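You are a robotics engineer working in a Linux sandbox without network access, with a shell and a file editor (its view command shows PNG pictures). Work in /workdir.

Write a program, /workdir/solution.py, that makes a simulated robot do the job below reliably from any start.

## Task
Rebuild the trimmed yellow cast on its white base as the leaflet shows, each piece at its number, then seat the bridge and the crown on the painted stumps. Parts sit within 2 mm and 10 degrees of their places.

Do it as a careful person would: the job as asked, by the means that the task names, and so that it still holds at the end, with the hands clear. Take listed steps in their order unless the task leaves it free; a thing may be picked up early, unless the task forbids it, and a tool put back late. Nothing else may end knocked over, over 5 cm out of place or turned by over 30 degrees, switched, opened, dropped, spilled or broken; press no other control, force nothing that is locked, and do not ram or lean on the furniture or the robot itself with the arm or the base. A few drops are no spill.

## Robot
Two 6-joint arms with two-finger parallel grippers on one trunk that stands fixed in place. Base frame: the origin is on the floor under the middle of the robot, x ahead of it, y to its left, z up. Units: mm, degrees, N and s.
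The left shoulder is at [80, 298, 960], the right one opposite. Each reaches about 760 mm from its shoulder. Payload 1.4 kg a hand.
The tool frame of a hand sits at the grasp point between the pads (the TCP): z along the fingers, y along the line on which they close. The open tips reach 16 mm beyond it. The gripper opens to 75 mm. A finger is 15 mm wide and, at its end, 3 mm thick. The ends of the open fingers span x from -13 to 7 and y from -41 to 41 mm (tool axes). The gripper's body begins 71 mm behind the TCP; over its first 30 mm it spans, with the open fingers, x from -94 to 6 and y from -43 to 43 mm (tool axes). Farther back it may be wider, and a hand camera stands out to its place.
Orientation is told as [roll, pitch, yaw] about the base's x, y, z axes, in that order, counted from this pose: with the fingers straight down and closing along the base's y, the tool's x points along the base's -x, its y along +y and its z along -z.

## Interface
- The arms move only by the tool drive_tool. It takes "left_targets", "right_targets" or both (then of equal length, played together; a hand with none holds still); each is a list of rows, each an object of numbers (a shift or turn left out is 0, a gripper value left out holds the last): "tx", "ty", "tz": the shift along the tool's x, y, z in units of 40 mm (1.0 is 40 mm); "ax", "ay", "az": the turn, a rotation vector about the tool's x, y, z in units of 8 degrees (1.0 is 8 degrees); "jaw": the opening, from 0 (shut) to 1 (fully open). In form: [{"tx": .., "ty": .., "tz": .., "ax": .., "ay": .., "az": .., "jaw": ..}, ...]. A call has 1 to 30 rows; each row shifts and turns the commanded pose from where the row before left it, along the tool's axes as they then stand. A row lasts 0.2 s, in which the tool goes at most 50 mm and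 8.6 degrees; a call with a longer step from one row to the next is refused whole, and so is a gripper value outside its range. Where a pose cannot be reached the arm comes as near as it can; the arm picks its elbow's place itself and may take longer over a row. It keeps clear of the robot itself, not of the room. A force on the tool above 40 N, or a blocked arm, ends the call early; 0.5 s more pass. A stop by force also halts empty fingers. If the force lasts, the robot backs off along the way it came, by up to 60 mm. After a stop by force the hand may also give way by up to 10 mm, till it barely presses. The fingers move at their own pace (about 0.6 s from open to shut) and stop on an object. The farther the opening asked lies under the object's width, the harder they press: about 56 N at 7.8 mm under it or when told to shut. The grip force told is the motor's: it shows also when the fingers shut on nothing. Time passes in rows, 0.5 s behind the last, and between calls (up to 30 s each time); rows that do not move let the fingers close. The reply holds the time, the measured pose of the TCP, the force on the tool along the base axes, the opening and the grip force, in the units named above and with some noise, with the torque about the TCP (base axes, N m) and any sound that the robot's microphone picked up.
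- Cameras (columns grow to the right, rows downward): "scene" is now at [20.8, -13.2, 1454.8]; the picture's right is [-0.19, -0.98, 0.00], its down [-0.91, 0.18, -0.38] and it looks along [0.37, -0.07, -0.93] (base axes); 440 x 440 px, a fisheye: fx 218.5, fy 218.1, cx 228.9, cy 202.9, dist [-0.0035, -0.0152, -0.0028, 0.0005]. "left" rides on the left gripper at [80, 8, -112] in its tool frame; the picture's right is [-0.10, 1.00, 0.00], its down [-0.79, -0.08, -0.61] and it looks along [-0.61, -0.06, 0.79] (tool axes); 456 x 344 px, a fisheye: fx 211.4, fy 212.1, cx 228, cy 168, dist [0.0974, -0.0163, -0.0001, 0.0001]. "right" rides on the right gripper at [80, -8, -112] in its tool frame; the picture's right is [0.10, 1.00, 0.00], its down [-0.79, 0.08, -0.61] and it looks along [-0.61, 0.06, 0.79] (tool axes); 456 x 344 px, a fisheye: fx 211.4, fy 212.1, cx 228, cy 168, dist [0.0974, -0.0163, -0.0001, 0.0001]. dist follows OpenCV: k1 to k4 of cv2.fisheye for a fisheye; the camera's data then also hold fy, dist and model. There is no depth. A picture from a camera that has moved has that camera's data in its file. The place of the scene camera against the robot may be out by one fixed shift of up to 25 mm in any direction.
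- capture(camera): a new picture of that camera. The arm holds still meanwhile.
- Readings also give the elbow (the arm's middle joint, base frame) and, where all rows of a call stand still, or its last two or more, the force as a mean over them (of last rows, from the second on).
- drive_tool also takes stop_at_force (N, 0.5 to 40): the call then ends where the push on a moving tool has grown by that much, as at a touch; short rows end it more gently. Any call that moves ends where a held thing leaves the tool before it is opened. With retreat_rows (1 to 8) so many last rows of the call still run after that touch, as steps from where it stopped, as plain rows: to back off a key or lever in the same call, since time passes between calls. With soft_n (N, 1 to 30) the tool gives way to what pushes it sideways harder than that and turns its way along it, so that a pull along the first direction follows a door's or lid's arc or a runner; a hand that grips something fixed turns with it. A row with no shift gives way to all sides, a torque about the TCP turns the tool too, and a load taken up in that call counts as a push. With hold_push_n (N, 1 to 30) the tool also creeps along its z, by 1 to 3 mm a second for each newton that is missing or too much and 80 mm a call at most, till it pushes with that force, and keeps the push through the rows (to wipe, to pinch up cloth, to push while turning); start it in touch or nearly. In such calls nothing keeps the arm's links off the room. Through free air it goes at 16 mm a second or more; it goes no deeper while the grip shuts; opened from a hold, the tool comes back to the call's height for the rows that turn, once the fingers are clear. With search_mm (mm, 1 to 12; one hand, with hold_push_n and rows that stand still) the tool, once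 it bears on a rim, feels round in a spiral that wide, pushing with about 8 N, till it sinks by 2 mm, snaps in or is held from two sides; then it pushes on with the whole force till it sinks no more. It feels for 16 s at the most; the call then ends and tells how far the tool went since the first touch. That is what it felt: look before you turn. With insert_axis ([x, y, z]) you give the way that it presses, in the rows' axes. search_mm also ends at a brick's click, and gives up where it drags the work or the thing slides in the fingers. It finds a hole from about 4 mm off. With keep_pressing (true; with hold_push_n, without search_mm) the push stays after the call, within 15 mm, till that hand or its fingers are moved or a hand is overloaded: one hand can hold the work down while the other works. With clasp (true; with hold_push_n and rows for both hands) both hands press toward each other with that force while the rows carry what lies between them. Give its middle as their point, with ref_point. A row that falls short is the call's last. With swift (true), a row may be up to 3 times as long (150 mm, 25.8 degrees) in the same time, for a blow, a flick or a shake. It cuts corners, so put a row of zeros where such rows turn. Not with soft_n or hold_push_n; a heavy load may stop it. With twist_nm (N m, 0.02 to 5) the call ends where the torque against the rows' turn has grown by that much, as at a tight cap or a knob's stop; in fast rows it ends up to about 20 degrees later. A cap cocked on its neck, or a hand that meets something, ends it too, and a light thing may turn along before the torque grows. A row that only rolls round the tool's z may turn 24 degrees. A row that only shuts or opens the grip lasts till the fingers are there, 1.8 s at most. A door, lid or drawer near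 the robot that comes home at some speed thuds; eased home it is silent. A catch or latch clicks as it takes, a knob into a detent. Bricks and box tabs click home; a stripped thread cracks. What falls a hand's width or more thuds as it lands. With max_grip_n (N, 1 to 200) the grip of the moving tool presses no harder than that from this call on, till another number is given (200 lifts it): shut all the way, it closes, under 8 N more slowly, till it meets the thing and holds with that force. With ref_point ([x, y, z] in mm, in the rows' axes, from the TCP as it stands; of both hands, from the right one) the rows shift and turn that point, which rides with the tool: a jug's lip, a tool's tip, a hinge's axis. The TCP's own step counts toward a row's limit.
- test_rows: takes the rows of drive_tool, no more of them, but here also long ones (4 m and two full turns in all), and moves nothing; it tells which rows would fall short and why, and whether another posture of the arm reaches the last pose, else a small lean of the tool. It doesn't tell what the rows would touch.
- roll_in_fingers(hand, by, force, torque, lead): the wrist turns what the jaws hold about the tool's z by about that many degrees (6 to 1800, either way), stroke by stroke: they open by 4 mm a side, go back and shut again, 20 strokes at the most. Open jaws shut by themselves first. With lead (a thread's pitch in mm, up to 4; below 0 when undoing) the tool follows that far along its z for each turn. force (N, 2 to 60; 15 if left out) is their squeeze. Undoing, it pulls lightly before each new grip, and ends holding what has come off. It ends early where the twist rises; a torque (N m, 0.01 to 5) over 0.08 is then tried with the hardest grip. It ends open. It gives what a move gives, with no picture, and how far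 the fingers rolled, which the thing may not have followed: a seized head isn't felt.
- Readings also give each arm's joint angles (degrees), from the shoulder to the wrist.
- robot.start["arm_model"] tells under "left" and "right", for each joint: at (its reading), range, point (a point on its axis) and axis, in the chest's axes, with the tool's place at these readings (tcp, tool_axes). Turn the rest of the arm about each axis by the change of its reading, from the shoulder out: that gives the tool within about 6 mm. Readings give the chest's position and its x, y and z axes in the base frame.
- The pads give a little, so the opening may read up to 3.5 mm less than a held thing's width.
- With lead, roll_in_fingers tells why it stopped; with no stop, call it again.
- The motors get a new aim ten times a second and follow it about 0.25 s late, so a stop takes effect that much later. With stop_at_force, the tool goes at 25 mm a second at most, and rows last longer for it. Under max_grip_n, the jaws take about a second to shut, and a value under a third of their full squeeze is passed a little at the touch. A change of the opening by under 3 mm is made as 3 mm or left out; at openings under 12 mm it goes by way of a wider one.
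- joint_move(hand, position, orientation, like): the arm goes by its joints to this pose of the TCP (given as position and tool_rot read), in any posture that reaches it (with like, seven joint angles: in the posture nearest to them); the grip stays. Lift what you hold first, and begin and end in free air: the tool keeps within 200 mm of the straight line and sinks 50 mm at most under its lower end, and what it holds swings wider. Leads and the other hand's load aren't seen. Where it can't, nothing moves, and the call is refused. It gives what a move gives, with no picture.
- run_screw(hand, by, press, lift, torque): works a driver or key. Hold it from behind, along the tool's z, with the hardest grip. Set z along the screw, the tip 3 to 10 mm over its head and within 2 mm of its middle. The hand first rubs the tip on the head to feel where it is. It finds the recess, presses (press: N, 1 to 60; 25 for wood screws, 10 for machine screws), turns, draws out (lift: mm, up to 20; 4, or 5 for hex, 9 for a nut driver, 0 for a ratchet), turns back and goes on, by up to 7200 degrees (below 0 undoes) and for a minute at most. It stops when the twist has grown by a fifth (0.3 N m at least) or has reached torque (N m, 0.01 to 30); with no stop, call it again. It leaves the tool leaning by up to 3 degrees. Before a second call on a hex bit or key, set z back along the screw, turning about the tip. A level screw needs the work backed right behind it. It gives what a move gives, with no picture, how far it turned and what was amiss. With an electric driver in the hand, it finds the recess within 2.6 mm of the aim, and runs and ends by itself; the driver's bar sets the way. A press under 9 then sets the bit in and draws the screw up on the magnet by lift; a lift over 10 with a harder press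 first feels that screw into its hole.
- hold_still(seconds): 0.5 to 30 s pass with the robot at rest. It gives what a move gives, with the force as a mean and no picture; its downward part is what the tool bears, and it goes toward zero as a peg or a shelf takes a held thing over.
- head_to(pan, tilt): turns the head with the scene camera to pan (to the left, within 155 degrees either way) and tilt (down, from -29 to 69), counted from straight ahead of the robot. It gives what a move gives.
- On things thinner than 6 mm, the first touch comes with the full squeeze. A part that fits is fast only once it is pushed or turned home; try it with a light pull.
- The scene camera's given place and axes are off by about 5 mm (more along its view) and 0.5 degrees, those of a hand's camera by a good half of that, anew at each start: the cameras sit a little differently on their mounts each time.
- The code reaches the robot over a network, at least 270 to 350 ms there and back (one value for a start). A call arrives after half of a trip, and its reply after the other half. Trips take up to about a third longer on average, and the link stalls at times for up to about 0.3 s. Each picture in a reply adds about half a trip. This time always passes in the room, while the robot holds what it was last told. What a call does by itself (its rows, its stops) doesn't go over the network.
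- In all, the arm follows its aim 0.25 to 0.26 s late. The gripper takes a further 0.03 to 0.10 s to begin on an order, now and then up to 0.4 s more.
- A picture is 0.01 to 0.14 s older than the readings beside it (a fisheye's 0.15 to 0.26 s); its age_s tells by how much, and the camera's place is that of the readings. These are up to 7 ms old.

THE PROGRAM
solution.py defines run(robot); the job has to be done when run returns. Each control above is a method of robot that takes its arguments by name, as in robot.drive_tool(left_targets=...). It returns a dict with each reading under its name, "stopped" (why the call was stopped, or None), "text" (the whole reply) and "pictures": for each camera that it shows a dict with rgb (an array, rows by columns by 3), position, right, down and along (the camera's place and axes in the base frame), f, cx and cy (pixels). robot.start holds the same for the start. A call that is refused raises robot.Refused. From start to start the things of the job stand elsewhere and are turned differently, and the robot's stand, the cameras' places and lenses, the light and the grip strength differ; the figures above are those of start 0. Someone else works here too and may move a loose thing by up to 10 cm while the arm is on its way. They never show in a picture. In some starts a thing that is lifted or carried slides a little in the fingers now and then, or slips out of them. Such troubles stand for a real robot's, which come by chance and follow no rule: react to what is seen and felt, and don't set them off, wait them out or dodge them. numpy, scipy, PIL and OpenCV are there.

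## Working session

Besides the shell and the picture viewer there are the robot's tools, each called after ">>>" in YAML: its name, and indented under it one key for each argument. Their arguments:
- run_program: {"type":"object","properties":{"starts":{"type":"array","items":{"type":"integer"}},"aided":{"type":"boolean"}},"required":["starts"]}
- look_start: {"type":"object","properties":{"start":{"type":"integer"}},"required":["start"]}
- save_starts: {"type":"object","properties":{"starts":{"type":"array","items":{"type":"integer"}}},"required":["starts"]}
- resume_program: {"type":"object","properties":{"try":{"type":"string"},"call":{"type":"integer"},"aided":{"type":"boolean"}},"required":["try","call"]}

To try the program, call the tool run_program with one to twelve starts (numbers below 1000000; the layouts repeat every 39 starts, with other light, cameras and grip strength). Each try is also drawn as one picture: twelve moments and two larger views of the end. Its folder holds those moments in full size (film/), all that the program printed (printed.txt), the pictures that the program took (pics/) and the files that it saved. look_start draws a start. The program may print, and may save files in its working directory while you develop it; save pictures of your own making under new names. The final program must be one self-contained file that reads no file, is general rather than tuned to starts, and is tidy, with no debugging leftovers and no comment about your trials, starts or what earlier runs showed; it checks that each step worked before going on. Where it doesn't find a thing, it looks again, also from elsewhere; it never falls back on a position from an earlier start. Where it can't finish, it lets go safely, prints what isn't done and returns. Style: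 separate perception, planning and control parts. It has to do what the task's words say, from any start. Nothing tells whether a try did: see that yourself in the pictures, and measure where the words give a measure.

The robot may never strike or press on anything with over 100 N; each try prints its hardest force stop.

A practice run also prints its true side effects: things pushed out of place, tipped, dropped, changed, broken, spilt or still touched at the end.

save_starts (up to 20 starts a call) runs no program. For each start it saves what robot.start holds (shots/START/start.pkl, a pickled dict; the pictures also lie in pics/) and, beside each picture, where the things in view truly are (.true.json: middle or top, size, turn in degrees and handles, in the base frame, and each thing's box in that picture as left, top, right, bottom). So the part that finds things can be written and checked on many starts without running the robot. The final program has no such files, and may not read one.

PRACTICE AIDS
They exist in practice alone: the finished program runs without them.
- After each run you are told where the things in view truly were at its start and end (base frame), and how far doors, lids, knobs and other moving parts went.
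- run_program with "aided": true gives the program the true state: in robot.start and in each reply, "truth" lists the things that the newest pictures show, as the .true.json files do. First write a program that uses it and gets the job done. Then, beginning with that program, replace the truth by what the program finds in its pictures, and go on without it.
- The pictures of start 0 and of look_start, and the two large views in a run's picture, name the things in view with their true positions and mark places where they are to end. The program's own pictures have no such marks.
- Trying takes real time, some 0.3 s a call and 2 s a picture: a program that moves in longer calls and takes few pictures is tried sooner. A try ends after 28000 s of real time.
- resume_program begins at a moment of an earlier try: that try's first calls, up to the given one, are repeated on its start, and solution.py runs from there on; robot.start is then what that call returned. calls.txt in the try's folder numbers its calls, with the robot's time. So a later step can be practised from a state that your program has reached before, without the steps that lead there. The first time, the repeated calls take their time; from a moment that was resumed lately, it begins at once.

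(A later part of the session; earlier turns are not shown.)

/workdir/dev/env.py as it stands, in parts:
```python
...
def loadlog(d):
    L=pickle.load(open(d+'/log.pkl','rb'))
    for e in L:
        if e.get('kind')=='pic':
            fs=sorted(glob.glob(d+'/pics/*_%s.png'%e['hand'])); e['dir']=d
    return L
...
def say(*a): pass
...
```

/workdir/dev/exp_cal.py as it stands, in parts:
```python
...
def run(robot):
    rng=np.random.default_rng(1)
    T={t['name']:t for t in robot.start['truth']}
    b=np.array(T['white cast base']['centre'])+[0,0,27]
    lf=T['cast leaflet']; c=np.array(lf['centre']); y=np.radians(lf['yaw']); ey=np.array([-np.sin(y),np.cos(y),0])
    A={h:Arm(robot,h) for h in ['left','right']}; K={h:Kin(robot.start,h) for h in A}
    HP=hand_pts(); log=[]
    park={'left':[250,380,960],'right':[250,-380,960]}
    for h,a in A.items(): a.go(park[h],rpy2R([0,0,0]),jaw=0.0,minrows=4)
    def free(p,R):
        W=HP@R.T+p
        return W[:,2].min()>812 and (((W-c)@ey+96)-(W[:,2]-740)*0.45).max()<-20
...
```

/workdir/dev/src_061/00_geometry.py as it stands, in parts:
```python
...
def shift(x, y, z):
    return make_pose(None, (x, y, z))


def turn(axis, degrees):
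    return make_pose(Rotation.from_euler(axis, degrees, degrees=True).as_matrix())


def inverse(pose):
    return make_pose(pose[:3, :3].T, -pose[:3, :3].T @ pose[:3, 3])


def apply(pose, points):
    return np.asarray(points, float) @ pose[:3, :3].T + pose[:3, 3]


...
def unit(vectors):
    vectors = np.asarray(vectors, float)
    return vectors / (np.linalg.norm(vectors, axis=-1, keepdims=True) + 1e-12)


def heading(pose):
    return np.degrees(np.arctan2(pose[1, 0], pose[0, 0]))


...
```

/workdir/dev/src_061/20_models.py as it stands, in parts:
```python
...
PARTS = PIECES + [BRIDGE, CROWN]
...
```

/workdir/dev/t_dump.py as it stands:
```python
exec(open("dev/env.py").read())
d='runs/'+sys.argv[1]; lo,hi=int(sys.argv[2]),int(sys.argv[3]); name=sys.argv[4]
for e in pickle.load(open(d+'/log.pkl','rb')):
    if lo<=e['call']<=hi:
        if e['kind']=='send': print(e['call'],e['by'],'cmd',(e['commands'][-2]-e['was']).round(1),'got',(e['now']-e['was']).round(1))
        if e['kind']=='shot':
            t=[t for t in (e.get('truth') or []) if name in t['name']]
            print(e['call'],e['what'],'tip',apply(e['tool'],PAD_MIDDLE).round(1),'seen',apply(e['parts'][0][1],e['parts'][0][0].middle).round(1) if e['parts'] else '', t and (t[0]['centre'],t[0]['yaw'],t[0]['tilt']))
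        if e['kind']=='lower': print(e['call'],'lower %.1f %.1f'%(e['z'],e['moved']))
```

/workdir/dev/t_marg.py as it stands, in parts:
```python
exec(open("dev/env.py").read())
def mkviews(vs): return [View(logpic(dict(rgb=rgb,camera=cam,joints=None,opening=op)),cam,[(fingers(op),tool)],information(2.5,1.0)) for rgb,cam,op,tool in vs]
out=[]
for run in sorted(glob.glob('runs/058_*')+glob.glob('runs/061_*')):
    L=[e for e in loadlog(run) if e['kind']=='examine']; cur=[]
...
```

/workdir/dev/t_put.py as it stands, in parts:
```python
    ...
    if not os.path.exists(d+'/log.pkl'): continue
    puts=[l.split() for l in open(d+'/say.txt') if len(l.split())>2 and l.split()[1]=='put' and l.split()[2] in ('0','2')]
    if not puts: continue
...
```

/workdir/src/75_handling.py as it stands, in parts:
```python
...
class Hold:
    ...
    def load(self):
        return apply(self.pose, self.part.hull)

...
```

View /workdir/dev/a.png

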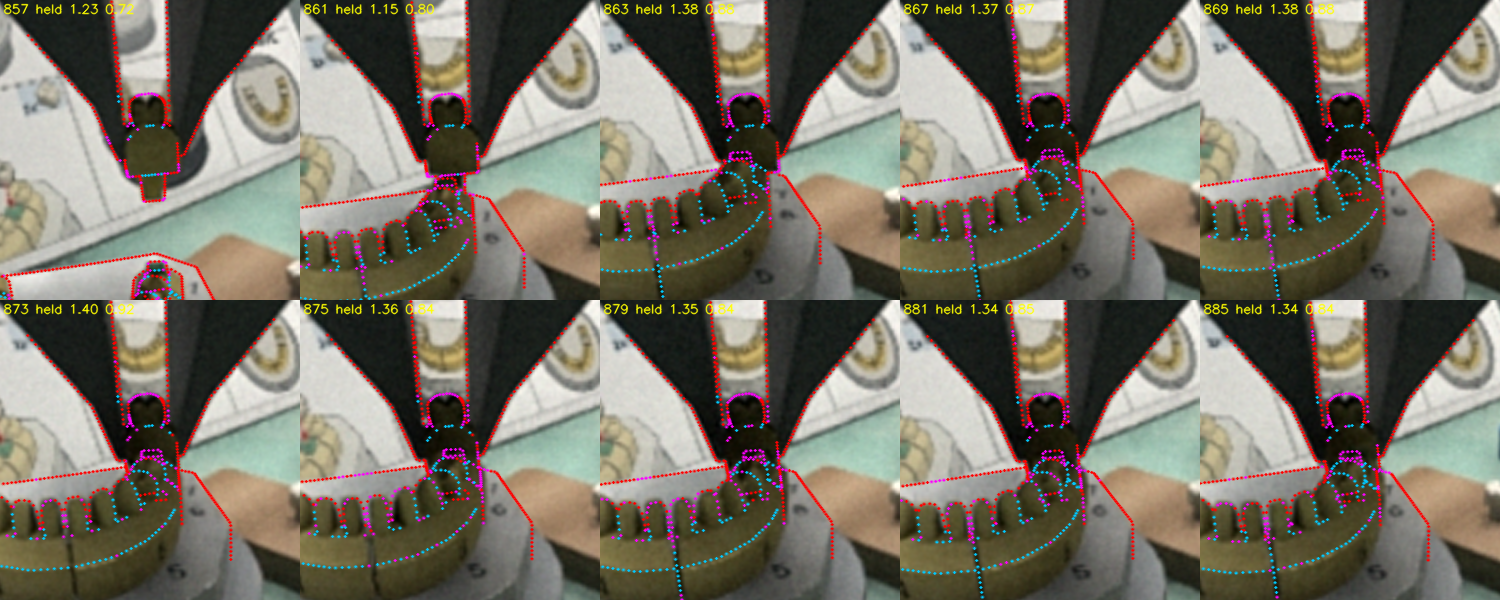

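```bash
cd /workdir && cat src/57_grips.py
```

```text
# ======================================================================================
# Planning: how to grip a part, and where to put it down for another grip.
# ======================================================================================

PICK_PLAY, RELEASE_PLAY = 14.0, 9.0
PLANS = [] #DEV


def on_base(floor):
    return floor is None or floor > BENCH + 40


def play_on(floor):
    """How much wider than a part the fingers open to take it from a floor; there is little room on the base."""
    return 7.0 if on_base(floor) else PICK_PLAY


@dataclass
class Grips:
    """Ways to hold a part: the tool's poses in the part's frame, the widths held, and how poor each grip is."""
    poses: np.ndarray
    widths: np.ndarray
    costs: np.ndarray
    rough: bool = False

    def __getitem__(self, index):
        return Grips(self.poses[index], self.widths[index], self.costs[index], self.rough)


def grips_across(part, frame):
    """The grips that close along the y axis of a frame on the part, rated by how the pads bear."""
    step, half, far = 0.5, 90, 1e5
    x, z = np.meshgrid(*[np.arange(-half, half + 1) * step] * 2, indexing="ij")
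    faces = []
    for side in (1, -1):
        eye = apply(frame, (0, side * far, 0))
        distance, _ = part.shape.cast(eye, unit(apply(frame, np.c_[x.ravel(), 0 * x.ravel(), z.ravel()]) - eye))
        faces.append(np.maximum(far - distance, -99).reshape(x.shape).astype(np.float32))
    pad = np.array([(u, v) for v in np.arange(15.5, -4, -1.2) for u in np.arange(5.7, v - 21.7, -1.2)])
    places = np.stack(np.meshgrid(*[np.arange(-10, 10.1, 1.0)] * 2, indexing="ij"), -1)
    found = []
    for angle, flip in itertools.product(np.arange(-180, 180, 7.5), (0, 180)):
        axes = turn("y", angle) @ turn("z", flip) @ FINGERS_DOWN
        points = places[:, :, None] + (pad - PAD_MIDDLE[::2]) @ axes[:3:2, :3:2].T
        cells = np.round(points / step).astype(int) + half
        heights = np.array([face[cells[..., 0], cells[..., 1]] for face in faces])
        tops = heights.max(-1)
        bearing = np.clip(1 - (tops[..., None] - heights) / 0.9, 0, 1) * (heights > -99)
        bearing /= bearing.sum(-1, keepdims=True) + 1e-9
        centres = bearing @ pad
        spreads = (np.einsum("sijp,pa,pb->sijab", bearing, pad, pad, optimize=True) - centres[..., None] * centres[..., None, :]).mean(0)
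        apart = (centres[0] - centres[1])[..., None]
        skew = (apart * np.linalg.solve(spreads + 0.5 * np.eye(2), apart)).sum((-1, -2))
        size = np.maximum(np.linalg.det(spreads), 0) ** 0.25
        cliff = tops.sum(0) - ndimage.minimum_filter(tops.sum(0), 5, mode="nearest")
        u, v = np.moveaxis(centres.mean(0), -1, 0)
        brink = np.maximum(4.0 - np.minimum.reduce([16 - v, 6.5 - u, (u - v + 21.7) / 1.4]), 0)
        quality = (size + ndimage.minimum_filter(size, 3)) / 2 * np.exp(-1.2 * skew - 0.4 * np.clip(cliff - 0.5, 0, 3) - 0.2 * brink)
        passes = (np.max(faces, (1, 2))[:, None, None] - tops).max(0) < PICK_PLAY / 3
        for i, j in np.argwhere((quality > 0.5) & passes):
            tool = frame @ shift(places[i, j, 0], (tops[0, i, j] - tops[1, i, j]) / 2, places[i, j, 1]) @ axes @ shift(*-PAD_MIDDLE)
            found.append((tool, tops[:, i, j].sum(), quality[i, j], apply(tool, (u[i, j], 0, v[i, j]))))
    return found


def tip_heights(tools, widths):
    """The height of the lowest point of the open fingers."""
    return carried(tools, PAD_CORNERS)[..., 2].min(-1) - np.abs(tools[..., 2, 1]) * (widths + PICK_PLAY + 6) / 2


def fair_grips(tools, widths, floor):
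    """Which tool poses come from above, close about level and keep the fingers over a floor."""
    return (tip_heights(tools, widths) > floor + 0.3) & (tools[:, 2, 2] < -0.55) & (np.abs(tools[:, 2, 1]) < 0.5)


def beside_neighbour(part, tools, widths):
    """Which grips keep the fingers off the piece that was seated last while a piece goes in."""
    other = PIECES[max(PIECES.index(part) - 1, 0)] if part in PIECES else part
    if other is part:
        return np.ones(len(tools), bool)
    points = finger_points(0.0)
    points = points[points[:, 2] > 0]
    points = points + (widths[:, None, None] - 1) / 2 * np.repeat([[0, -1, 0], [0, 1, 0]], len(points) // 2, 0)
    points = carried(inverse(other.seat) @ part.seat @ lifted(tools, 0.55 * part.entry), points)
    return np.concatenate([other.shape.distance(some).min(1) for some in np.array_split(points, 40)]) > 1.3


@functools.lru_cache(maxsize=None)
def grips_of(part):
    """The fair grips of a part: across the arch, along it and, on a wide part, over its height."""
    body = shift(0, 0, 5)
    turns = [turn("z", yaw) for yaw in ((0, 45, 90, 135) if part is CROWN else (0, 90))]
    if part.wide:
        x, y, _ = part.hull[part.hull[:, 0].argmax()] - part.hull[part.hull[:, 0].argmin()]
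        turns = [turn("z", yaw) for yaw in (-16, -8, 0, 8, 16, 90 + np.degrees(np.arctan2(y, x)))] + [turn("x", 90)]
    poses, widths, quality, contacts = map(np.array, zip(*(grip for axes in turns for grip in grips_across(part, body @ axes))))
    fair = [fair_grips(pose @ poses, widths, 0.0) for pose in [shift(0, 0, -0.27 * part.entry), shift(0, 0, 2.9)] + part.rests + part.leans]
    fair += [fair_grips(pose @ poses, widths, -1.2) for pose in (part.rests[1:3] if part in PIECES else part.rests[1:] + part.leans)]
    usual = quality[fair[0] & (poses[:, 2, 2] < -0.9) & (np.abs(poses[:, 1, 1]) > 0.9)].max()
    costs = 2.0 * np.maximum(np.log(usual / quality), -0.05) + 0.07 * np.linalg.norm(contacts - body[:3, 3], axis=1)
    costs += 3 * np.abs(poses[:, 0, 1] * poses[:, 1, 1]) * (part is CROWN)
    fair.append(fair[0] & (costs < 2.5))
    fair[-1][fair[-1]] = beside_neighbour(part, poses[fair[-1]], widths[fair[-1]])
    classes = np.unique(poses[:, :3, :3].round(2).reshape(-1, 9), axis=0, return_inverse=True)[1].ravel()
    keep = np.zeros(len(costs), bool)
    for first, second in itertools.combinations_with_replacement(fair, 2):
        order = np.array([k for k in np.lexsort((costs, classes)) if first[k] and second[k] and costs[k] < 2.5 + 2 * part.wide], int)
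        keep[order[np.arange(len(order)) - np.searchsorted(classes[order], classes[order]) < 4]] = True
    return Grips(poses, widths, costs)[keep]


def rough_grips(find, floor):
    """Grips from all sides that merely pinch a part where it lies, and may turn it as they close."""
    shape = find.part.shape
    points, centre = apply(find.pose, np.vstack([shape.points[::4], shape.corners])), apply(find.pose, centre_of_mass(shape))
    found = []
    for aside in (-4, 0, 4):
        tools = upright_tool(*(a.ravel() for a in np.meshgrid(np.arange(0, 360, 10), np.arange(-48, 37, 7), (-16, -8, 0, 8, 16))))
        across = (points - centre) @ tools[:, :3, 1].T
        widths = np.ptp(across, axis=0)
        middles = centre + tools[:, :3, 1] * (across.max(0) - widths / 2)[:, None] + aside * np.cross(tools[:, :3, 1], (0, 0, 1))
        tools[:, :3, 3] = middles - tools[:, :3, :3] @ PAD_MIDDLE
        tools = lifted(tools, np.maximum(floor + 0.6 - tip_heights(tools, widths), -3))
        x, y, z = np.moveaxis(np.float32(points - tools[:, None, :3, 3]) @ np.float32(tools[:, :3, :3]), -1, 0)
        on_pad = (z < 13.5) & (z > -8) & (x < 4) & (x > z - 19)
        contacts = []
        for side in (1, -1):
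            height = np.where(on_pad, side * y, -99)
            bearing = np.clip(height - height.max(1, keepdims=True) + 1.2, 0, 1)
            contacts.append(np.stack([(bearing * axis).sum(1) / bearing.sum(1) for axis in (x, y, z)], -1))
        span = contacts[0] - contacts[1]
        skew = np.hypot(span[:, 0], span[:, 2]) / np.maximum(span[:, 1], 0.1)
        costs = 4 * skew + 0.03 * widths + 0.5 * np.minimum(widths - span[:, 1], 4) + 2 * np.abs(tools[:, 2, 1])
        found.append([values[(span[:, 1] > 4) & (skew < 0.6)] for values in (inverse(find.pose) @ tools, widths, costs)])
    return Grips(*map(np.concatenate, zip(*found)), True)


@functools.lru_cache(maxsize=None)
def prospects_of(part):
    """Directions of a part, the one that ends up on top if it is let go with each one up and rolls, and the cost of that."""
    heights = np.linspace(-1, 1, 1500)
    angles = np.pi * (3 - np.sqrt(5)) * np.arange(len(heights))
    ups = np.c_[np.sqrt(1 - heights ** 2)[:, None] * np.c_[np.cos(angles), np.sin(angles)], heights]
    apart = np.degrees(np.arccos(np.clip(ups @ ups.T, -1, 1)))
    levels = (ups @ (centre_of_mass(part.shape) - part.hull).T).max(1)
    ends = np.where(apart < 8, levels, np.inf).argmin(1)
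    for _ in range(6):
        ends = ends[ends]
    turns = np.select([ups[ends, 2] > 0.6, ups[ends, 2] > -0.7], [0.0, 0.8], 1.8)
    for _ in range(4):
        likely = (apart < 12) @ turns / (apart < 12).sum(1)
        turns = np.minimum(turns, 1 + np.where(apart[ends] < 74, likely, np.inf).min(1))
    return KDTree(ups), ups[ends], 4 * likely + 0.1 * (levels - levels[ends])


def view_costs(tools):
    """How poorly the camera tells where a part is on the bench: it should not look along it."""
    eyes = unit(carried(tools, camera_mount("left")[None, :3, 3] * [1, 0, 1])[:, 0] - carried(tools, PAD_MIDDLE[None])[:, 0])
    return np.float32(6 * np.maximum(0.55 - eyes[:, 2], 0))


def lowest_seen(part, pose, floor, eyes):
    """For each of some eyes, a point near the lower and nearer end of what shows of a part."""
    corners, middle = apply(pose, part.hull), apply(pose, part.middle)
    toward = unit((eyes - middle) * [1, 1, 0])
    reach = (toward @ (corners - middle).T).max(-1, keepdims=True)
    return np.r_[middle[:2], max(floor, corners[:, 2].min()) + 3] + toward * np.maximum(reach - 7, 0)


def hover_rise(tools, part, pose):
    """How far over its grips of a lying or standing part the open hand is clear of it."""
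    return apply(pose, part.hull)[:, 2].max() + 15 - carried(tools, PAD_CORNERS)[..., 2].min(-1)


def lifted(tools, rise):
    tools = np.array(tools)
    tools[..., 2, 3] += rise
    return tools


def squared(held, grip):
    """A part's pose in the tool's frame as flat pads leave it: off the grip that was meant only along them."""
    pad = shift(*PAD_MIDDLE)
    slip = to_twist(inverse(pad) @ held @ grip @ pad) * [1, 0, 1, 0, 1, 0]
    return pad @ from_twist(slip) @ inverse(grip @ pad)


def poised(part, rest):
    """The pose to let a part go at. A curved piece overhangs its peg inward, and would rock over from a lean outward."""
    return rest @ turn("x", -2.0 * (part.wide and part in PIECES and lean(rest) < 1))


def landing_beside(part, seated):
    """A place in the frame of a part's seat where it lands flat, clear of the hole and of its neighbours."""
    if part not in PIECES:
        return np.array([0.0, -2.8])
    index, across = PIECES.index(part), np.zeros(3)
    for other, end, way in zip((index - 1, index + 1), ENDS[index], (1, -1)):
        if 0 <= other < len(PIECES) and PIECES[other] in seated:
            across += way * (inverse(part.seat) @ arch_pose(end))[:3, 0]
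    return (3.0 * across + [0, -3.0, 0])[:2]


def landing_heights(part, seated, points, places):
    """How high over its home a part bears on the cast beside its hole, at places in its seat's frame; points move with it."""
    step, half, far = 0.5, 40, 1e5
    grid, eye = apply(part.seat, level_grid((0, 0), half, step, 0)), apply(part.seat, (0, 0, far))
    tops = far - cast_shape(tuple(seated)).cast(eye, unit(grid - eye).reshape(-1, 3))[0].reshape(grid.shape[:2])
    cells = np.clip(np.round((places[..., None, :2] + points[:, :2] + half) / step).astype(int), 0, len(tops) - 1)
    return np.maximum((tops[cells[..., 0], cells[..., 1]] - points[:, 2]).max(-1), part.entry)


def toll(lack, give):
    """The cost of going beyond a bound, by a lack of at most some give."""
    return np.where(lack < give, 2.0 * np.maximum(lack, 0), np.inf)


def reach_costs(calibrations, tools, rises, give=0.0):
    """The strain on the arms at tool poses and at some heights over them."""
    costs = np.zeros((len(calibrations),) + tools.shape[:-2])
    for cost, calibration in zip(costs, calibrations):
        for rise in rises:
            joints = calibration.joints_for(lifted(tools, rise))
            margin = calibration.kinematics.margin(joints)
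            strain = 0.06 * np.maximum(11 - margin, 0) + 0.12 * np.maximum(44 - joints[..., 2], 0) + np.abs(joints[..., 4] - 90) / 150
            cost[...] = np.maximum(cost, strain + toll((3 - margin) / 2, give))
    return costs


def add_crowding(room, part, costs, tools, openings, least, wanted, give=0.0):
    """Adds the cost of the room that the hand lacks to those of the costs that are finite."""
    live = np.flatnonzero(np.isfinite(costs).any(0))
    for opening in np.unique(np.round(openings[live] * 2)):
        some = live[np.round(openings[live] * 2) == opening]
        body, tips = room.clearance(tools[some], opening / 2, part)
        lack = 0.04 * np.maximum(16 - body, 0) + 0.3 * np.maximum(wanted - tips, 0)
        costs[:, some] += lack + toll(np.maximum((7 - body) / 3, 2 * (least - tips)), give)


class Planner:
    """Finds the grip that takes a part to its seat, if need be by way of the bench and further grips.

    Costs come as arrays with a row for each arm and a column for each grip.
    """

    STAGE_COST, ROUGH_COST, SEAT_HOVER, GIVE = 3.0, 6.0, 33.0, 1.4
    # The cost under which a plan is taken, by the number of groups of rests that have not been thought of yet.
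    CHEAP_ENOUGH = (np.inf, 13.0, STAGE_COST + 1)

    def __init__(self, part, room, calibrations, shunned, staged, give):
        self.part, self.room, self.calibrations, self.grips = part, room, calibrations, grips_of(part)
        self.shunned, self.staged, self.give = shunned, staged, give
        self.own = self.own_costs(self.grips)
        self.finish = self.seat_costs(self.grips)
        self.stages, self.table, self.checked = [], np.zeros((0,) + self.own.shape), []
        self.dimness = None
        self.unused_rests = [part.rests[:1], part.leans + part.rests[1:]]

    def own_costs(self, grips):
        """The costs of the grips themselves; they grow with each time that a like one was taken."""
        costs = np.tile(grips.costs, (len(self.calibrations), 1))
        for arm, grip in self.shunned:
            costs[arm] += np.clip(np.einsum("nij,ij->n", grips.poses[:, :3, :3], grip[:3, :3]) - 2.5, 0, 0.4) * 2.5
        return costs

    def start_costs(self, grips, find, floor):
        return self.own_costs(grips) + self.rest_costs(grips, find.pose, floor) + view_costs(find.pose @ grips.poses)

    def seat_costs(self, grips, give=0.0):
        """The costs of seating the part; a grip that has been taken already is allowed some give."""
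        part, seat, give = self.part, self.room.base @ self.part.seat, max(give, self.give)
        tools, hover = seat @ grips.poses, self.SEAT_HOVER + part.foot - part.seat[2, 3]
        sight = unit(carried(grips.poses, self.calibrations[0].mount[None, :3, 3] * [1, 0, 1])[:, 0])
        slant, tilt = np.degrees(np.arccos(np.clip([sight[:, 2], -grips.poses[:, 2, 2]], -1, 1)))
        low = carried(tools, PAD_CORNERS)[..., 2].min(-1) - self.room.base[2, 3]
        costs = (reach_costs(self.calibrations, tools, (0, hover), give) + 0.012 * tilt
                 + 0.05 * np.maximum(np.abs(slant - 36) - 18, 0) + 0.2 * np.maximum(3 - low, 0))
        costs[:, (tilt > 55 + 3 * give) | (slant > 76 + 3 * give) | (low < -0.32 * part.entry - give)] = np.inf
        entered, deep = (lifted(tools, np.maximum(share * part.entry + 0.7 * give, 1 - low)) for share in (0.55, 0.3))
        add_crowding(self.room, part, costs, entered, grips.widths - 1, 0.2, 2.0, give)
        add_crowding(self.room, part, costs, deep, grips.widths - 1, -3.0, 0.5, give)
        add_crowding(self.room, part, costs, deep, grips.widths + RELEASE_PLAY, 0.5, 1.5, give)
        add_crowding(self.room, part, costs, lifted(tools, hover), grips.widths, 3, 0, give)
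        return costs

    def rest_costs(self, grips, pose, floor, thorough=True):
        """The costs of gripping the part, or letting it go, where it rests at a pose."""
        tools, give = pose @ grips.poses, max(self.GIVE, self.give)
        costs = np.full((len(self.calibrations), len(tools)), np.inf)
        tips, fair = tip_heights(tools, grips.widths) - floor, fair_grips(tools, grips.widths, floor - give)
        body = np.zeros(len(tools))
        body[fair] = carried(tools[fair], HAND_CORNERS)[..., 2].min(-1) - BENCH
        fair &= body > 6 - self.give
        rise = hover_rise(tools[fair], self.part, pose)
        costs[:, fair] = (reach_costs(self.calibrations, tools[fair], (0, rise) if thorough else (rise,), give)
                          + 0.6 * (1 + tools[fair, 2, 2]) + toll(0.3 - tips[fair], np.inf) + 0.25 * np.maximum(10 - body[fair], 0))
        if thorough:
            openings = grips.widths + play_on(floor)
            for opening, least, wanted in ((openings, 0.5, 3), (grips.widths - 1, 0.0, 0)):
                add_crowding(self.room, self.part, costs, lifted(tools, np.maximum(4 - tips, 0)), opening, least, wanted, give)
            add_crowding(self.room, self.part, costs, lifted(tools, 30), openings, 3, 0, give)
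            live = np.isfinite(costs).any(0)
            for rise in (0, 25):
                eyes = (lifted(tools[live], rise) @ self.calibrations[0].mount)[:, :3, 3]
                costs[:, live] += 0.3 * self.room.hidden(lowest_seen(self.part, pose, floor, eyes), eyes, self.part)
        return costs

    def repeats(self, ups):
        """How often the part has been let go with about each of those directions of it up."""
        return sum((ups @ pose[2, :3] > 0.95 for pose in self.staged), np.zeros(ups.shape[:-1]))

    def prospects(self, ups):
        """The costs of letting the part go, and fall as it will, with those directions of it up."""
        known, ends, costs = prospects_of(self.part)
        nearest = known.query(ups)[1]
        again = sum(ends[nearest] @ ends[known.query(pose[2, :3])[1]] > 0.95 for pose in self.staged)
        return costs[nearest] + self.repeats(ups) + 2.5 * again

    def clear_spots(self, near):
        """Clear spots of the bench, each with the cost of changing the grip there."""
        room_left = ndimage.distance_transform_edt(self.room.open_bench) * CELL
        for find in self.room.loose.values():
            if find.part is not self.part:
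                room_left = np.minimum(room_left, np.linalg.norm(GRID[..., :2] - find.middle[:2], axis=2) - 15)
        reach = np.min([np.linalg.norm((GRID - c.kinematics.root)[..., :2], axis=2) for c in self.calibrations], 0)
        merit = np.minimum(room_left, 60) - 0.15 * np.maximum(reach - 420, 0) - 0.3 * np.maximum(290 - GRID[..., 0], 0)
        merit[room_left < 24] = -np.inf
        spots = []
        while len(spots) < 9 and np.isfinite(merit.max()):
            cell = np.unravel_index(merit.argmax(), merit.shape)
            merit[np.linalg.norm(GRID - GRID[cell], axis=2) < 55] = -np.inf
            way = np.linalg.norm(GRID[cell] - near) + np.linalg.norm(GRID[cell] - self.room.base[:3, 3])
            spots.append((GRID[cell], self.STAGE_COST + way / 1000 + 0.01 * max(50 - room_left[cell], 0)))
        return spots

    def add_stages(self, rests, near):
        """Adds the poses of those rests on clear spots to the places for a change of grip. Some rests are apt to topple."""
        for (spot, cost), (rank, rest) in itertools.product(self.clear_spots(near), enumerate(rests)):
            cost += 0.02 * rank ** 2 + 1.5 * (lean(rest) > 135 or 15 < lean(rest) < 80) + (0.3 + 0.7 * (lean(rest) > 1)) * self.repeats(rest[2, :3])
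            self.stages += [(shift(*spot) @ turn("z", yaw) @ rest, cost) for yaw in range(0, 360, 20)]
        rows = [np.float32(self.rest_costs(self.grips, pose, BENCH, False)) for pose, _ in self.stages[len(self.table):]]
        self.table = np.array(list(self.table) + rows, np.float32).reshape((-1,) + self.own.shape)
        self.checked += [False] * len(rows)
        self.dimness = np.array([view_costs(pose @ self.grips.poses) for pose, _ in self.stages])[:, None]

    def values(self):
        """What is left to pay from each stage on, and from each grip on."""
        fees, value, onward = np.array([cost for _, cost in self.stages]), self.finish, np.zeros(0)
        for _ in range(4 if self.stages else 0):
            onward = fees + (self.table + self.dimness + np.float32(self.own + value)).min((1, 2))
            value = np.minimum(self.finish, (self.table + np.float32(onward)[:, None, None]).min(0))
        return onward, value

    def solve(self, near, choose):
        """The first step of the cheapest plan; choose gives that step, its cost, and the stage that it leads to."""
        while True:
            for _ in range(40):
                onward, value = self.values()
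                step, cost, stage = choose(onward, value)
                if not np.isfinite(cost) or stage is None or self.checked[stage]:
                    break
                self.table[stage], self.checked[stage] = self.rest_costs(self.grips, self.stages[stage][0], BENCH), True
            PLANS.append((self.part.name, len(self.unused_rests), round(float(cost), 1))) #DEV
            if cost < self.CHEAP_ENOUGH[len(self.unused_rests)]:
                return step
            if not self.unused_rests:
                raise NoGrip("no grip takes the %s to its seat" % self.part.name)
            self.add_stages(self.unused_rests.pop(0), near)

    def first_grip(self, find):
        """The arm's index and the grip for a part where it was found; a rough one, if no other leads to the seat."""
        floor = self.room.base[2, 3] if find.floor is None else find.floor
        start = self.start_costs(self.grips, find, floor)

        def choose(onward, value):
            arm, grip = np.unravel_index((start + value).argmin(), start.shape)
            staged = value[arm, grip] < self.finish[arm, grip]
            return (arm, self.grips[grip]), (start + value)[arm, grip], (self.table[:, arm, grip] + onward).argmin() if staged else None

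        if not np.isfinite(self.finish).any():
            raise NoGrip("no grip takes the %s to its seat" % self.part.name)
        if find.sure and start.min() < self.ROUGH_COST:
            with contextlib.suppress(NoGrip):
                return self.solve(find.middle, choose)
        rough = rough_grips(find, floor)
        if not (self.staged and np.allclose(self.staged[-1][2, :3], find.pose[2, :3], atol=0.1)):
            self.staged.append(find.pose)
        ups = np.einsum("ti,nji->tnj", upright_tool(0, np.arange(-42, 36, 7))[:, 2, :3], rough.poses[:, :3, :3])
        costs = self.start_costs(rough, find, floor) + self.prospects(ups).min(0)
        if not np.isfinite(costs).any():
            return self.solve(find.middle, choose)
        arm, grip = np.unravel_index(costs.argmin(), costs.shape)
        return arm, rough[grip]

    def destination(self, arm, held, width, near, must_stage=False):
        """Where to put down a part that an arm holds, or None if it can go to its seat."""
        grip = Grips(inverse(held)[None], np.array([width]), np.zeros(1))
        direct = np.inf if must_stage else self.seat_costs(grip, self.GIVE)[arm, 0]
        if np.isfinite(direct) and (not self.stages or direct < self.STAGE_COST + 1):
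            return None

        def choose(onward, _):
            best = (None, direct, None)
            for stage in np.argsort(onward):
                if onward[stage] >= best[1]:
                    break
                pose = self.stages[stage][0]
                if onward[stage] + self.rest_costs(grip, pose, BENCH, False)[arm, 0] < best[1]:
                    cost = onward[stage] + self.rest_costs(grip, pose, BENCH, True)[arm, 0]
                    best = min(best, (pose, cost, stage), key=lambda item: item[1])
            return best

        return self.solve(near, choose)

    def dropping_place(self, arm, held, width, near):
        """A pose on the bench at which an arm can let go of a part, however it holds it, with good prospects."""
        grip = Grips(inverse(held)[None], np.array([width]), np.zeros(1))
        poses = upright_tool(*(a.ravel() for a in np.meshgrid(np.arange(0, 360, 20), np.arange(-49, 43, 7), (-16, -8, 0, 8, 16)))) @ held
        poses[:, :3, 3] = -poses[:, :3, :3] @ self.part.middle
        poses = lifted(poses, -carried(poses, self.part.hull)[..., 2].min(-1))
        tools = shift(0, 0, BENCH) @ poses @ inverse(held)
        fair = fair_grips(tools, width, BENCH - 1 - self.give) & (carried(tools, HAND_CORNERS)[..., 2].min(-1) > BENCH + 7)
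        poses, options = poses[fair], []
        for spot, cost in self.clear_spots(near):
            tools = shift(*spot) @ poses @ inverse(held)
            costs = reach_costs([self.calibrations[arm]], tools, (0, 30), self.give)[0] + self.prospects(poses[:, 2, :3])
            options += zip(cost + costs + np.abs(tools[:, 2, 1]), shift(*spot) @ poses)
        options = sorted((option for option in options if np.isfinite(option[0])), key=lambda option: option[0])
        for first in range(0, min(len(options), 600), 40):
            cost, pose = min(((cost + self.rest_costs(grip, pose, BENCH)[arm, 0], pose) for cost, pose in options[first:first + 40]),
                             key=lambda option: option[0])
            if np.isfinite(cost):
                return pose
        raise NoGrip("there is no place to put the %s down" % self.part.name)
```

```bash
cd /workdir && cat > dev/t_err.py <<'E'
exec(open("dev/env.py").read())
import re
rows=[]
for run in sorted(glob.glob('runs/058_*')+glob.glob('runs/061_*')):
    L=pickle.load(open(run+'/log.pkl','rb')); S=[l.split() for l in open(run+'/say.txt')]
    picks=[(int(a[0]),a) for a in S if len(a)>1 and a[1]=='pick']
    for k,(c,a) in enumerate(picks):
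        end=picks[k+1][0] if k+1<len(picks) else 1e9
        E=[e for e in L if e['kind']=='shot' and e['what']=='held' and c<e['call']<end and e.get('cast') is not None and e.get('truth')]
        sg=[e for e in L if e['kind']=='shot' and e['what']=='sight' and e['call']<c][-1]
        errs=[]
        for e in E[2:7]:
            P,T=e['parts'][0]; t=[t for t in e['truth'] if t['name'].endswith(P.name)]; b=[t for t in e['truth'] if 'cast base' in t['name']]
            if not t or not b: continue
            P=[p for p in PARTS if p.name==P.name][0]
            B=shift(*b[0]['centre'][:2],794)@turn('z',b[0]['yaw']); 
            if not errs: dy=round((heading(e['cast'])-heading(B))/90)*90
            B=B@turn('z',dy)
            true=apply(inverse(B@P.seat),np.array(t[0]['centre'],float)); seen=apply(inverse(e['cast']@P.seat)@T,P.middle)
            sight=unit(inverse(e['cast']@P.seat)[:3,:3]@(apply(T,(0,0,-P.foot))-e['camera'][:3,3])); errs.append(true-seen)
        if len(errs)>2:
            er=np.mean(errs,0); ps=unit(sg['parts'][0][1][:3,3]-sg['camera'][:3,3]); off=a[a.index('off')+1]
            outc=[x[1] for x in S if len(x)>1 and c<int(x[0])<end and x[1] in('in','out')]; n=[sum(w.startswith('[') for w in x[:x.index('aim')] ) if 'aim' in x else 12 for x in S if len(x)>1 and c<int(x[0])<end and x[1] in('in','out')]
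            rows.append((run[5:],c,P.name[:5],-ps[2],er@sight,*(er-sight*(er@sight)),np.nan if off=='None' else float(off),outc[:1],n[:1],sg['guess'].racked))
pickle.dump(rows,open('dev/errs.pkl','wb'))
A=np.array([r[3:9] for r in rows],float); por=np.array([r[2] in('crown','bridg') for r in rows])
for nm,m0 in (('pieces',~por),('porc',por)):
  for lo,hi in ((0,.45),(.45,.6),(.6,.72),(.72,1)):
    for f in (0,1):
        m=m0&(A[:,0]>=lo)&(A[:,0]<hi)&(np.isnan(A[:,5])==f)
        if m.any(): print(nm,lo,hi,'felt' if not f else 'none',m.sum(),'along %.1f+-%.1f'%(A[m,1].mean(),A[m,1].std()),'rest',A[m,2:5].mean(0).round(1),A[m,2:5].std(0).round(1),'pecks %.1f'%np.mean([r[10][0] for r,x in zip(rows,m) if x and r[10]]))
for r in rows:
    if r[10] and r[10][0]>4: print(r[:3],np.round(r[3:9],1),r[9:])
E
python dev/t_err.py | cut -c1-170
```

```text
pieces 0 0.45 felt 6 along -1.6+-1.3 rest [ 0.1 -0.1  0.1] [0.2 0.3 0.3] pecks 7.3
pieces 0 0.45 none 1 along -0.2+-0.0 rest [-0.4 -0.1 -0.3] [0. 0. 0.] pecks 2.0
pieces 0.45 0.6 felt 16 along 0.0+-1.4 rest [-0.   0.1 -0.1] [0.2 0.3 0.2] pecks 2.1
pieces 0.6 0.72 felt 22 along 0.4+-1.0 rest [-0.1  0.1 -0.1] [0.3 0.5 0.3] pecks 2.2
pieces 0.6 0.72 none 2 along 0.2+-0.5 rest [0.4 0.2 0.4] [0.1 0.2 0.1] pecks 2.0
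pieces 0.72 1 felt 64 along 0.9+-1.2 rest [-0.1  0.1 -0. ] [0.5 0.5 0.4] pecks 2.4
pieces 0.72 1 none 5 along 1.9+-2.3 rest [-0.1 -0.1 -0.2] [0.7 0.5 0.3] pecks 2.0
porc 0 0.45 felt 1 along 1.0+-0.0 rest [0.4 0.4 0.8] [0. 0. 0.] pecks 2.0
porc 0.45 0.6 felt 7 along -0.1+-0.9 rest [0.  0.1 0.6] [0.4 0.4 0.2] pecks 2.4
porc 0.45 0.6 none 2 along -0.2+-0.1 rest [0.3 0.4 0.5] [0.1 0.1 0.3] pecks 2.0
porc 0.6 0.72 felt 8 along 0.7+-1.1 rest [-0.2 -0.   0.4] [0.4 0.2 0.3] pecks 6.6
porc 0.6 0.72 none 2 along 0.1+-0.9 rest [2.1 0.2 2.6] [1.5 0.3 1.8] pecks 7.5
porc 0.72 1 felt 14 along 0.4+-1.1 rest [-0.  -0.1  0.2] [0.6 0.4 0.3] pecks 2.9
('058_start90', 609, 'bridg') [ 0.7 -1.2 -0.8  0.1  0.8  4.1] (['out'], [12], True)
('061_start80', 672, 'crown') [ 0.7 -1.1  0.5 -0.1  0.5  0.6] (['out'], [12], True)
('061_start83', 944, 'crown') [ 0.6 -0.8  3.6  0.5  4.4  nan] (['out'], [12], True)
('061_start87', 417, 'molar') [ 0.8  0.   0.6 -0.2 -0.4 -2.1] (['out'], [12], False)
('061_start87', 589, 'molar') [ 1.  -1.6 -0.4  0.8  1.5 -3.5] (['out'], [12], False)
('061_start87', 952, 'crown') [ 0.8 -0.1  0.5 -0.1 -0.3 -0.2] (['out'], [12], True)
('061_start88', 704, 'crown') [ 0.7  1.6 -0.3 -0.   0.3  2.9] (['out'], [12], False)
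('061_start89', 851, 'molar') [ 0.4 -2.9 -0.1 -0.3 -0.1  3.3] (['out'], [12], False)
('061_start89', 942, 'molar') [ 0.4 -2.3  0.3 -0.3  0.6  3. ] (['out'], [12], False)
('061_start89', 1102, 'molar') [ 0.4 -2.4  0.1 -0.2  0.2  2.8] (['out'], [12], False)
```

```bash
cd /workdir && python - <<'E'
import pickle,numpy as np
R=pickle.load(open('dev/errs.pkl','rb')); R=[r for r in R if not np.isnan(r[8])]
X=np.array([[1,r[3],r[8],r[11],r[2] in('crown','bridg')] for r in R],float); y=np.array([r[4] for r in R])
for cols in ([0],[0,1],[0,1,2],[0,1,2,3,4]):
    c=np.linalg.lstsq(X[:,cols],y,rcond=None)[0]; print(c.round(2),np.std(y-X[:,cols]@c).round(2))
E
python dev/t_dump.py 061_start87 420 440 molar | cut -c1-150; python dev/t_dump.py 061_start87 956 969 crown | cut -c1-150; sed -n '/pick molar/,/CK 7/p' runs/061_start87/say.txt | cut -c1-170 | head -40
```

```text
[0.49] 1.29
[-1.77  3.1 ] 1.19
[-2.16  3.29  0.13] 1.18
[-2.11  3.23  0.13  0.23 -0.2 ] 1.17
420 held tip [ 370.  -193.1  781.2] seen [ 370.7 -198.8  779.5] ([368.0, -198.0, 783.0], 102.0, 1)
421 glide cmd [ 22.7  42.7 -90.3  48.8  -0.4 -48.5] got [ 22.5  42.1 -88.6  46.2  -0.6 -48.2]
423 held tip [457.8  -6.2 838.8] seen [463.4  -7.4 836.9] ([457.0, -10.0, 835.0], 172.0, 1)
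424 glide cmd [-0.8  4.5 -4.2  3.5 -0.8 -1.8] got [-0.5  3.5 -5.  -1.9 -0.4 -1.4]
425 held tip [476.    4.2 829.7] seen [481.8   3.4 828.1] ([474.0, -2.0, 826.0], 173.0, 5)
426 glide cmd [ 0.8  0.9  1.3  5.9  0.2 -0. ] got [ 0.4  0.5  2.   0.5 -0.2 -0.1]
427 held tip [466.3  -1.3 817.8] seen [471.6  -2.3 816.2] ([464.0, -6.0, 814.0], 173.0, 2)
428 glide cmd [-0.  -1.4  0.   5.2  1.   1.6] got [ 0.  -1.4  0.1 -0.2  0.6  1.2]
429 held tip [470.   -0.1 828.1] seen [475.9  -1.3 826.2] ([468.0, -5.0, 824.0], 172.0, 3)
430 glide cmd [-0.9  2.1  0.   3.5 -1.3  0.3] got [-0.6  1.7 -0.5 -0.4 -0.9  0.1]
431 held tip [468.8   0.5 816.6] seen [474.4  -0.4 814.9] ([466.0, -6.0, 812.0], 172.0, 3)
432 glide cmd [1.2 0.7 0.7 5.1 1.9 1.5] got [ 0.9 -0.9  1.4 -0.9  1.1  1.3]
433 held tip [470.5   3.5 816.7] seen [475.9   2.3 815.1] ([468.0, -2.0, 813.0], 171.0, 3)
434 glide cmd [-0.1  0.6  0.3  4.3  0.7 -2.7] got [-0.2 -0.4  1.1  0.7 -0.1 -2.2]
435 held tip [464.6  -1.7 816.1] seen [470.2  -2.9 814.2] ([463.0, -7.0, 812.0], 173.0, 1)
436 peck cmd [0.  2.1 0.4 1.4 0.9 0.9] got [ 0.1  0.4  0.1 -0.2 -0.3  1.2]
437 held tip [463.6  -0.5 812.4] seen [469.   -1.8 810.5] ([461.0, -5.0, 810.0], 172.0, 1)
439 glide cmd [-0.  -3.6 -1.3  4.6  0.   0. ] got [ 0.  -2.  -1.3  1.2 -0.  -0. ]
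440 glide cmd [  19.8  -12.    34.   -21.5    3.5 -132.1] got [  19.4  -11.2   33.9  -21.2    3.  -131.6]
956 glide cmd [ 11.   20.5 -46.2  25.3  -0.4 164.4] got [ 10.9  20.  -45.2  24.8  -0.6 164.1]
958 held tip [472.1 -14.9 838.2] seen [470.4 -14.  836.8] ([466.0, -17.0, 837.0], 162.0, 1)
959 glide cmd [-0.6  4.5 -6.4  4.2  0.9 -0.6] got [-0.1  3.4 -5.1  1.5  0.6 -0.2]
960 held tip [479.1 -13.  831.1] seen [477.4 -12.  829.7] ([470.0, -16.0, 828.0], 162.0, 1)
961 glide cmd [-0.   2.2 -1.1  1.1 -0.8 -2. ] got [ 0.1  1.7 -1.4 -0.6 -0.3 -1.6]
962 held tip [481.8 -11.1 822.6] seen [480.  -10.6 821.1] ([471.0, -15.0, 819.0], 164.0, 2)
963 peck cmd [ 0.   2.1  0.4 -0.4  0.6 -0.9] got [ 0.   0.2 -0.1 -0.9  0.1 -0.7]
964 held tip [484.7  -9.7 821. ] seen [483.2  -9.2 819.7] ([473.0, -14.0, 819.0], 164.0, 2)
965 peck cmd [0.  1.9 0.4 1.7 1.3 2. ] got [-0.1  0.3 -0.4 -0.2  0.7  2.1]
966 held tip [487.3  -9.  820. ] seen [485.5  -8.7 818.3] ([476.0, -13.0, 818.0], 162.0, 3)
967 peck cmd [ 0.   1.8  0.4  2.3  0.6 -0. ] got [ 0.1  0.3  0.  -1.6 -0.  -0. ]
968 held tip [492.6  -5.4 813.1] seen [491.   -4.9 811.5] ([480.0, -10.0, 811.0], 162.0, 4)
358 pick molar piece right  tilt 8  off -0.0 tries 0 [-0.6 -0.1 0.3] w 14.0 13.6 13.2 F 24.2 sc 1.29 sank [0.1 0.1 0.]
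368 put 90 [-1. -0.] 1 [1.9 1.8 4.2 0.1 -0.3 -0.] 0.6
387 pick molar piece right  tilt -45  off 5.3 tries 0 [-1.2 0.7 -0.4] w 14.0 13.6 13.2 F 26.5 sc 1.21 sank [-0.1 -0. 0.1]
397 put 0 [0. 0.] 1 [0.9 -0.6 2.9 -0.1 -0.1 0.4] -0.8
417 pick molar piece right  tilt 0  off -2.1 tries 0 [-1.9 -0.5 0.4] w 14.0 13.8 13.2 F 23.7 sc 1.26 sank [0.1 0.1 0.3]
437 out  [-1.2 -12.5 11.1]
437
448 put 0 [0. 0.] 2 [1.1 1.5 4.1 -0. -0. 0.3] 0.0
454
491 pick molar piece left  tilt 0  off 1.3 tries 0 [1. 0.2 0.7] w 14.0 13.6 13.2 F 21.4 sc 1.34 sank [0.7 -0.2 0.3]
502 put 90 [1. -0.1] 2 [1.1 -0.9 2.4 -0.1 -0.2 0.2] 1.1
521 pick molar piece right  tilt -45  off -1.4 tries 0 [1. 0.5 -0.3] w 14.0 13.6 13.2 F 22.6 sc 1.31 sank [-0.2 -0.1 -0.5]
531 put 90 [1. -0.1] 1 [-0.3 -0.1 -2.4 0.2 -0.2 -0.] 0.5
557 pick molar piece right  tilt -45  off -1.4 tries 4 [-0.1 -1.5 -0.7] w 14.0 13.6 13.0 F 24.2 sc 1.28 sank [-0. -0.1 0.2]
568 put 90 [1. -0.1] 1 [1. 0. -3.5 0.1 -0. -0.4] -0.2
589 pick molar piece right  tilt 38  off -3.5 tries 1 [-0.7 -0.2 -0.1] w 14.0 13.6 13.0 F 20.9 sc 1.11 sank [0.2 -0. -0.]
612
634 out  [3.8 -3. 8.5] [1.8 -0.5 5.4] P[3.5 0.1 4.4] P[4. -0.2 5.3]
634
643 put 0 [0. 0.] 1 [1.4 1.8 -1.6 0.2 -0.4 0.1] -1.0
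649
689 pick molar piece right  tilt -46  off -2.5 tries 1 [-0.3 -0.3 -0.6] w 14.0 13.8 13.2 F 24.5 sc 1.32 sank [0. -0. -0.1]
699 put 90 [-1. -0.] 1 [2.4 2.4 -0.4 0.2 -0.3 0.1] -0.1
722 pick molar piece right  tilt -45  off -1.3 tries 2 [-0.1 1.3 -0.9] w 14.0 13.6 13.2 F 23.9 sc 1.27 sank [0.3 0.1 0.1]
732 put 0 [0. 0.] 1 [5.5 -0.1 1.2 -0.1 -0. -0.8] 0.0
738
767 survey anew
841 pick molar piece right  tilt 38  off -3.1 tries 0 [-1.2 -0.3 0.2] w 14.0 13.4 12.8 F 22.3 sc 1.11 sank [-0. 0. -0.]
863 in  [2.7 -2.4 8.7] [1.1 -0.3 8.6] [1. -0.2 8.6] [0.2 -0.2 5.] P[0.2 -0.4 1.] P[0.8 -0.2 1.1] aim [-0.7 -0.1 8.8] h 1.9 [-0.5 0.9 0.2]
871 check [-0.4 0.2 -0.2 -0.5] 1.54
871 CK 7
```

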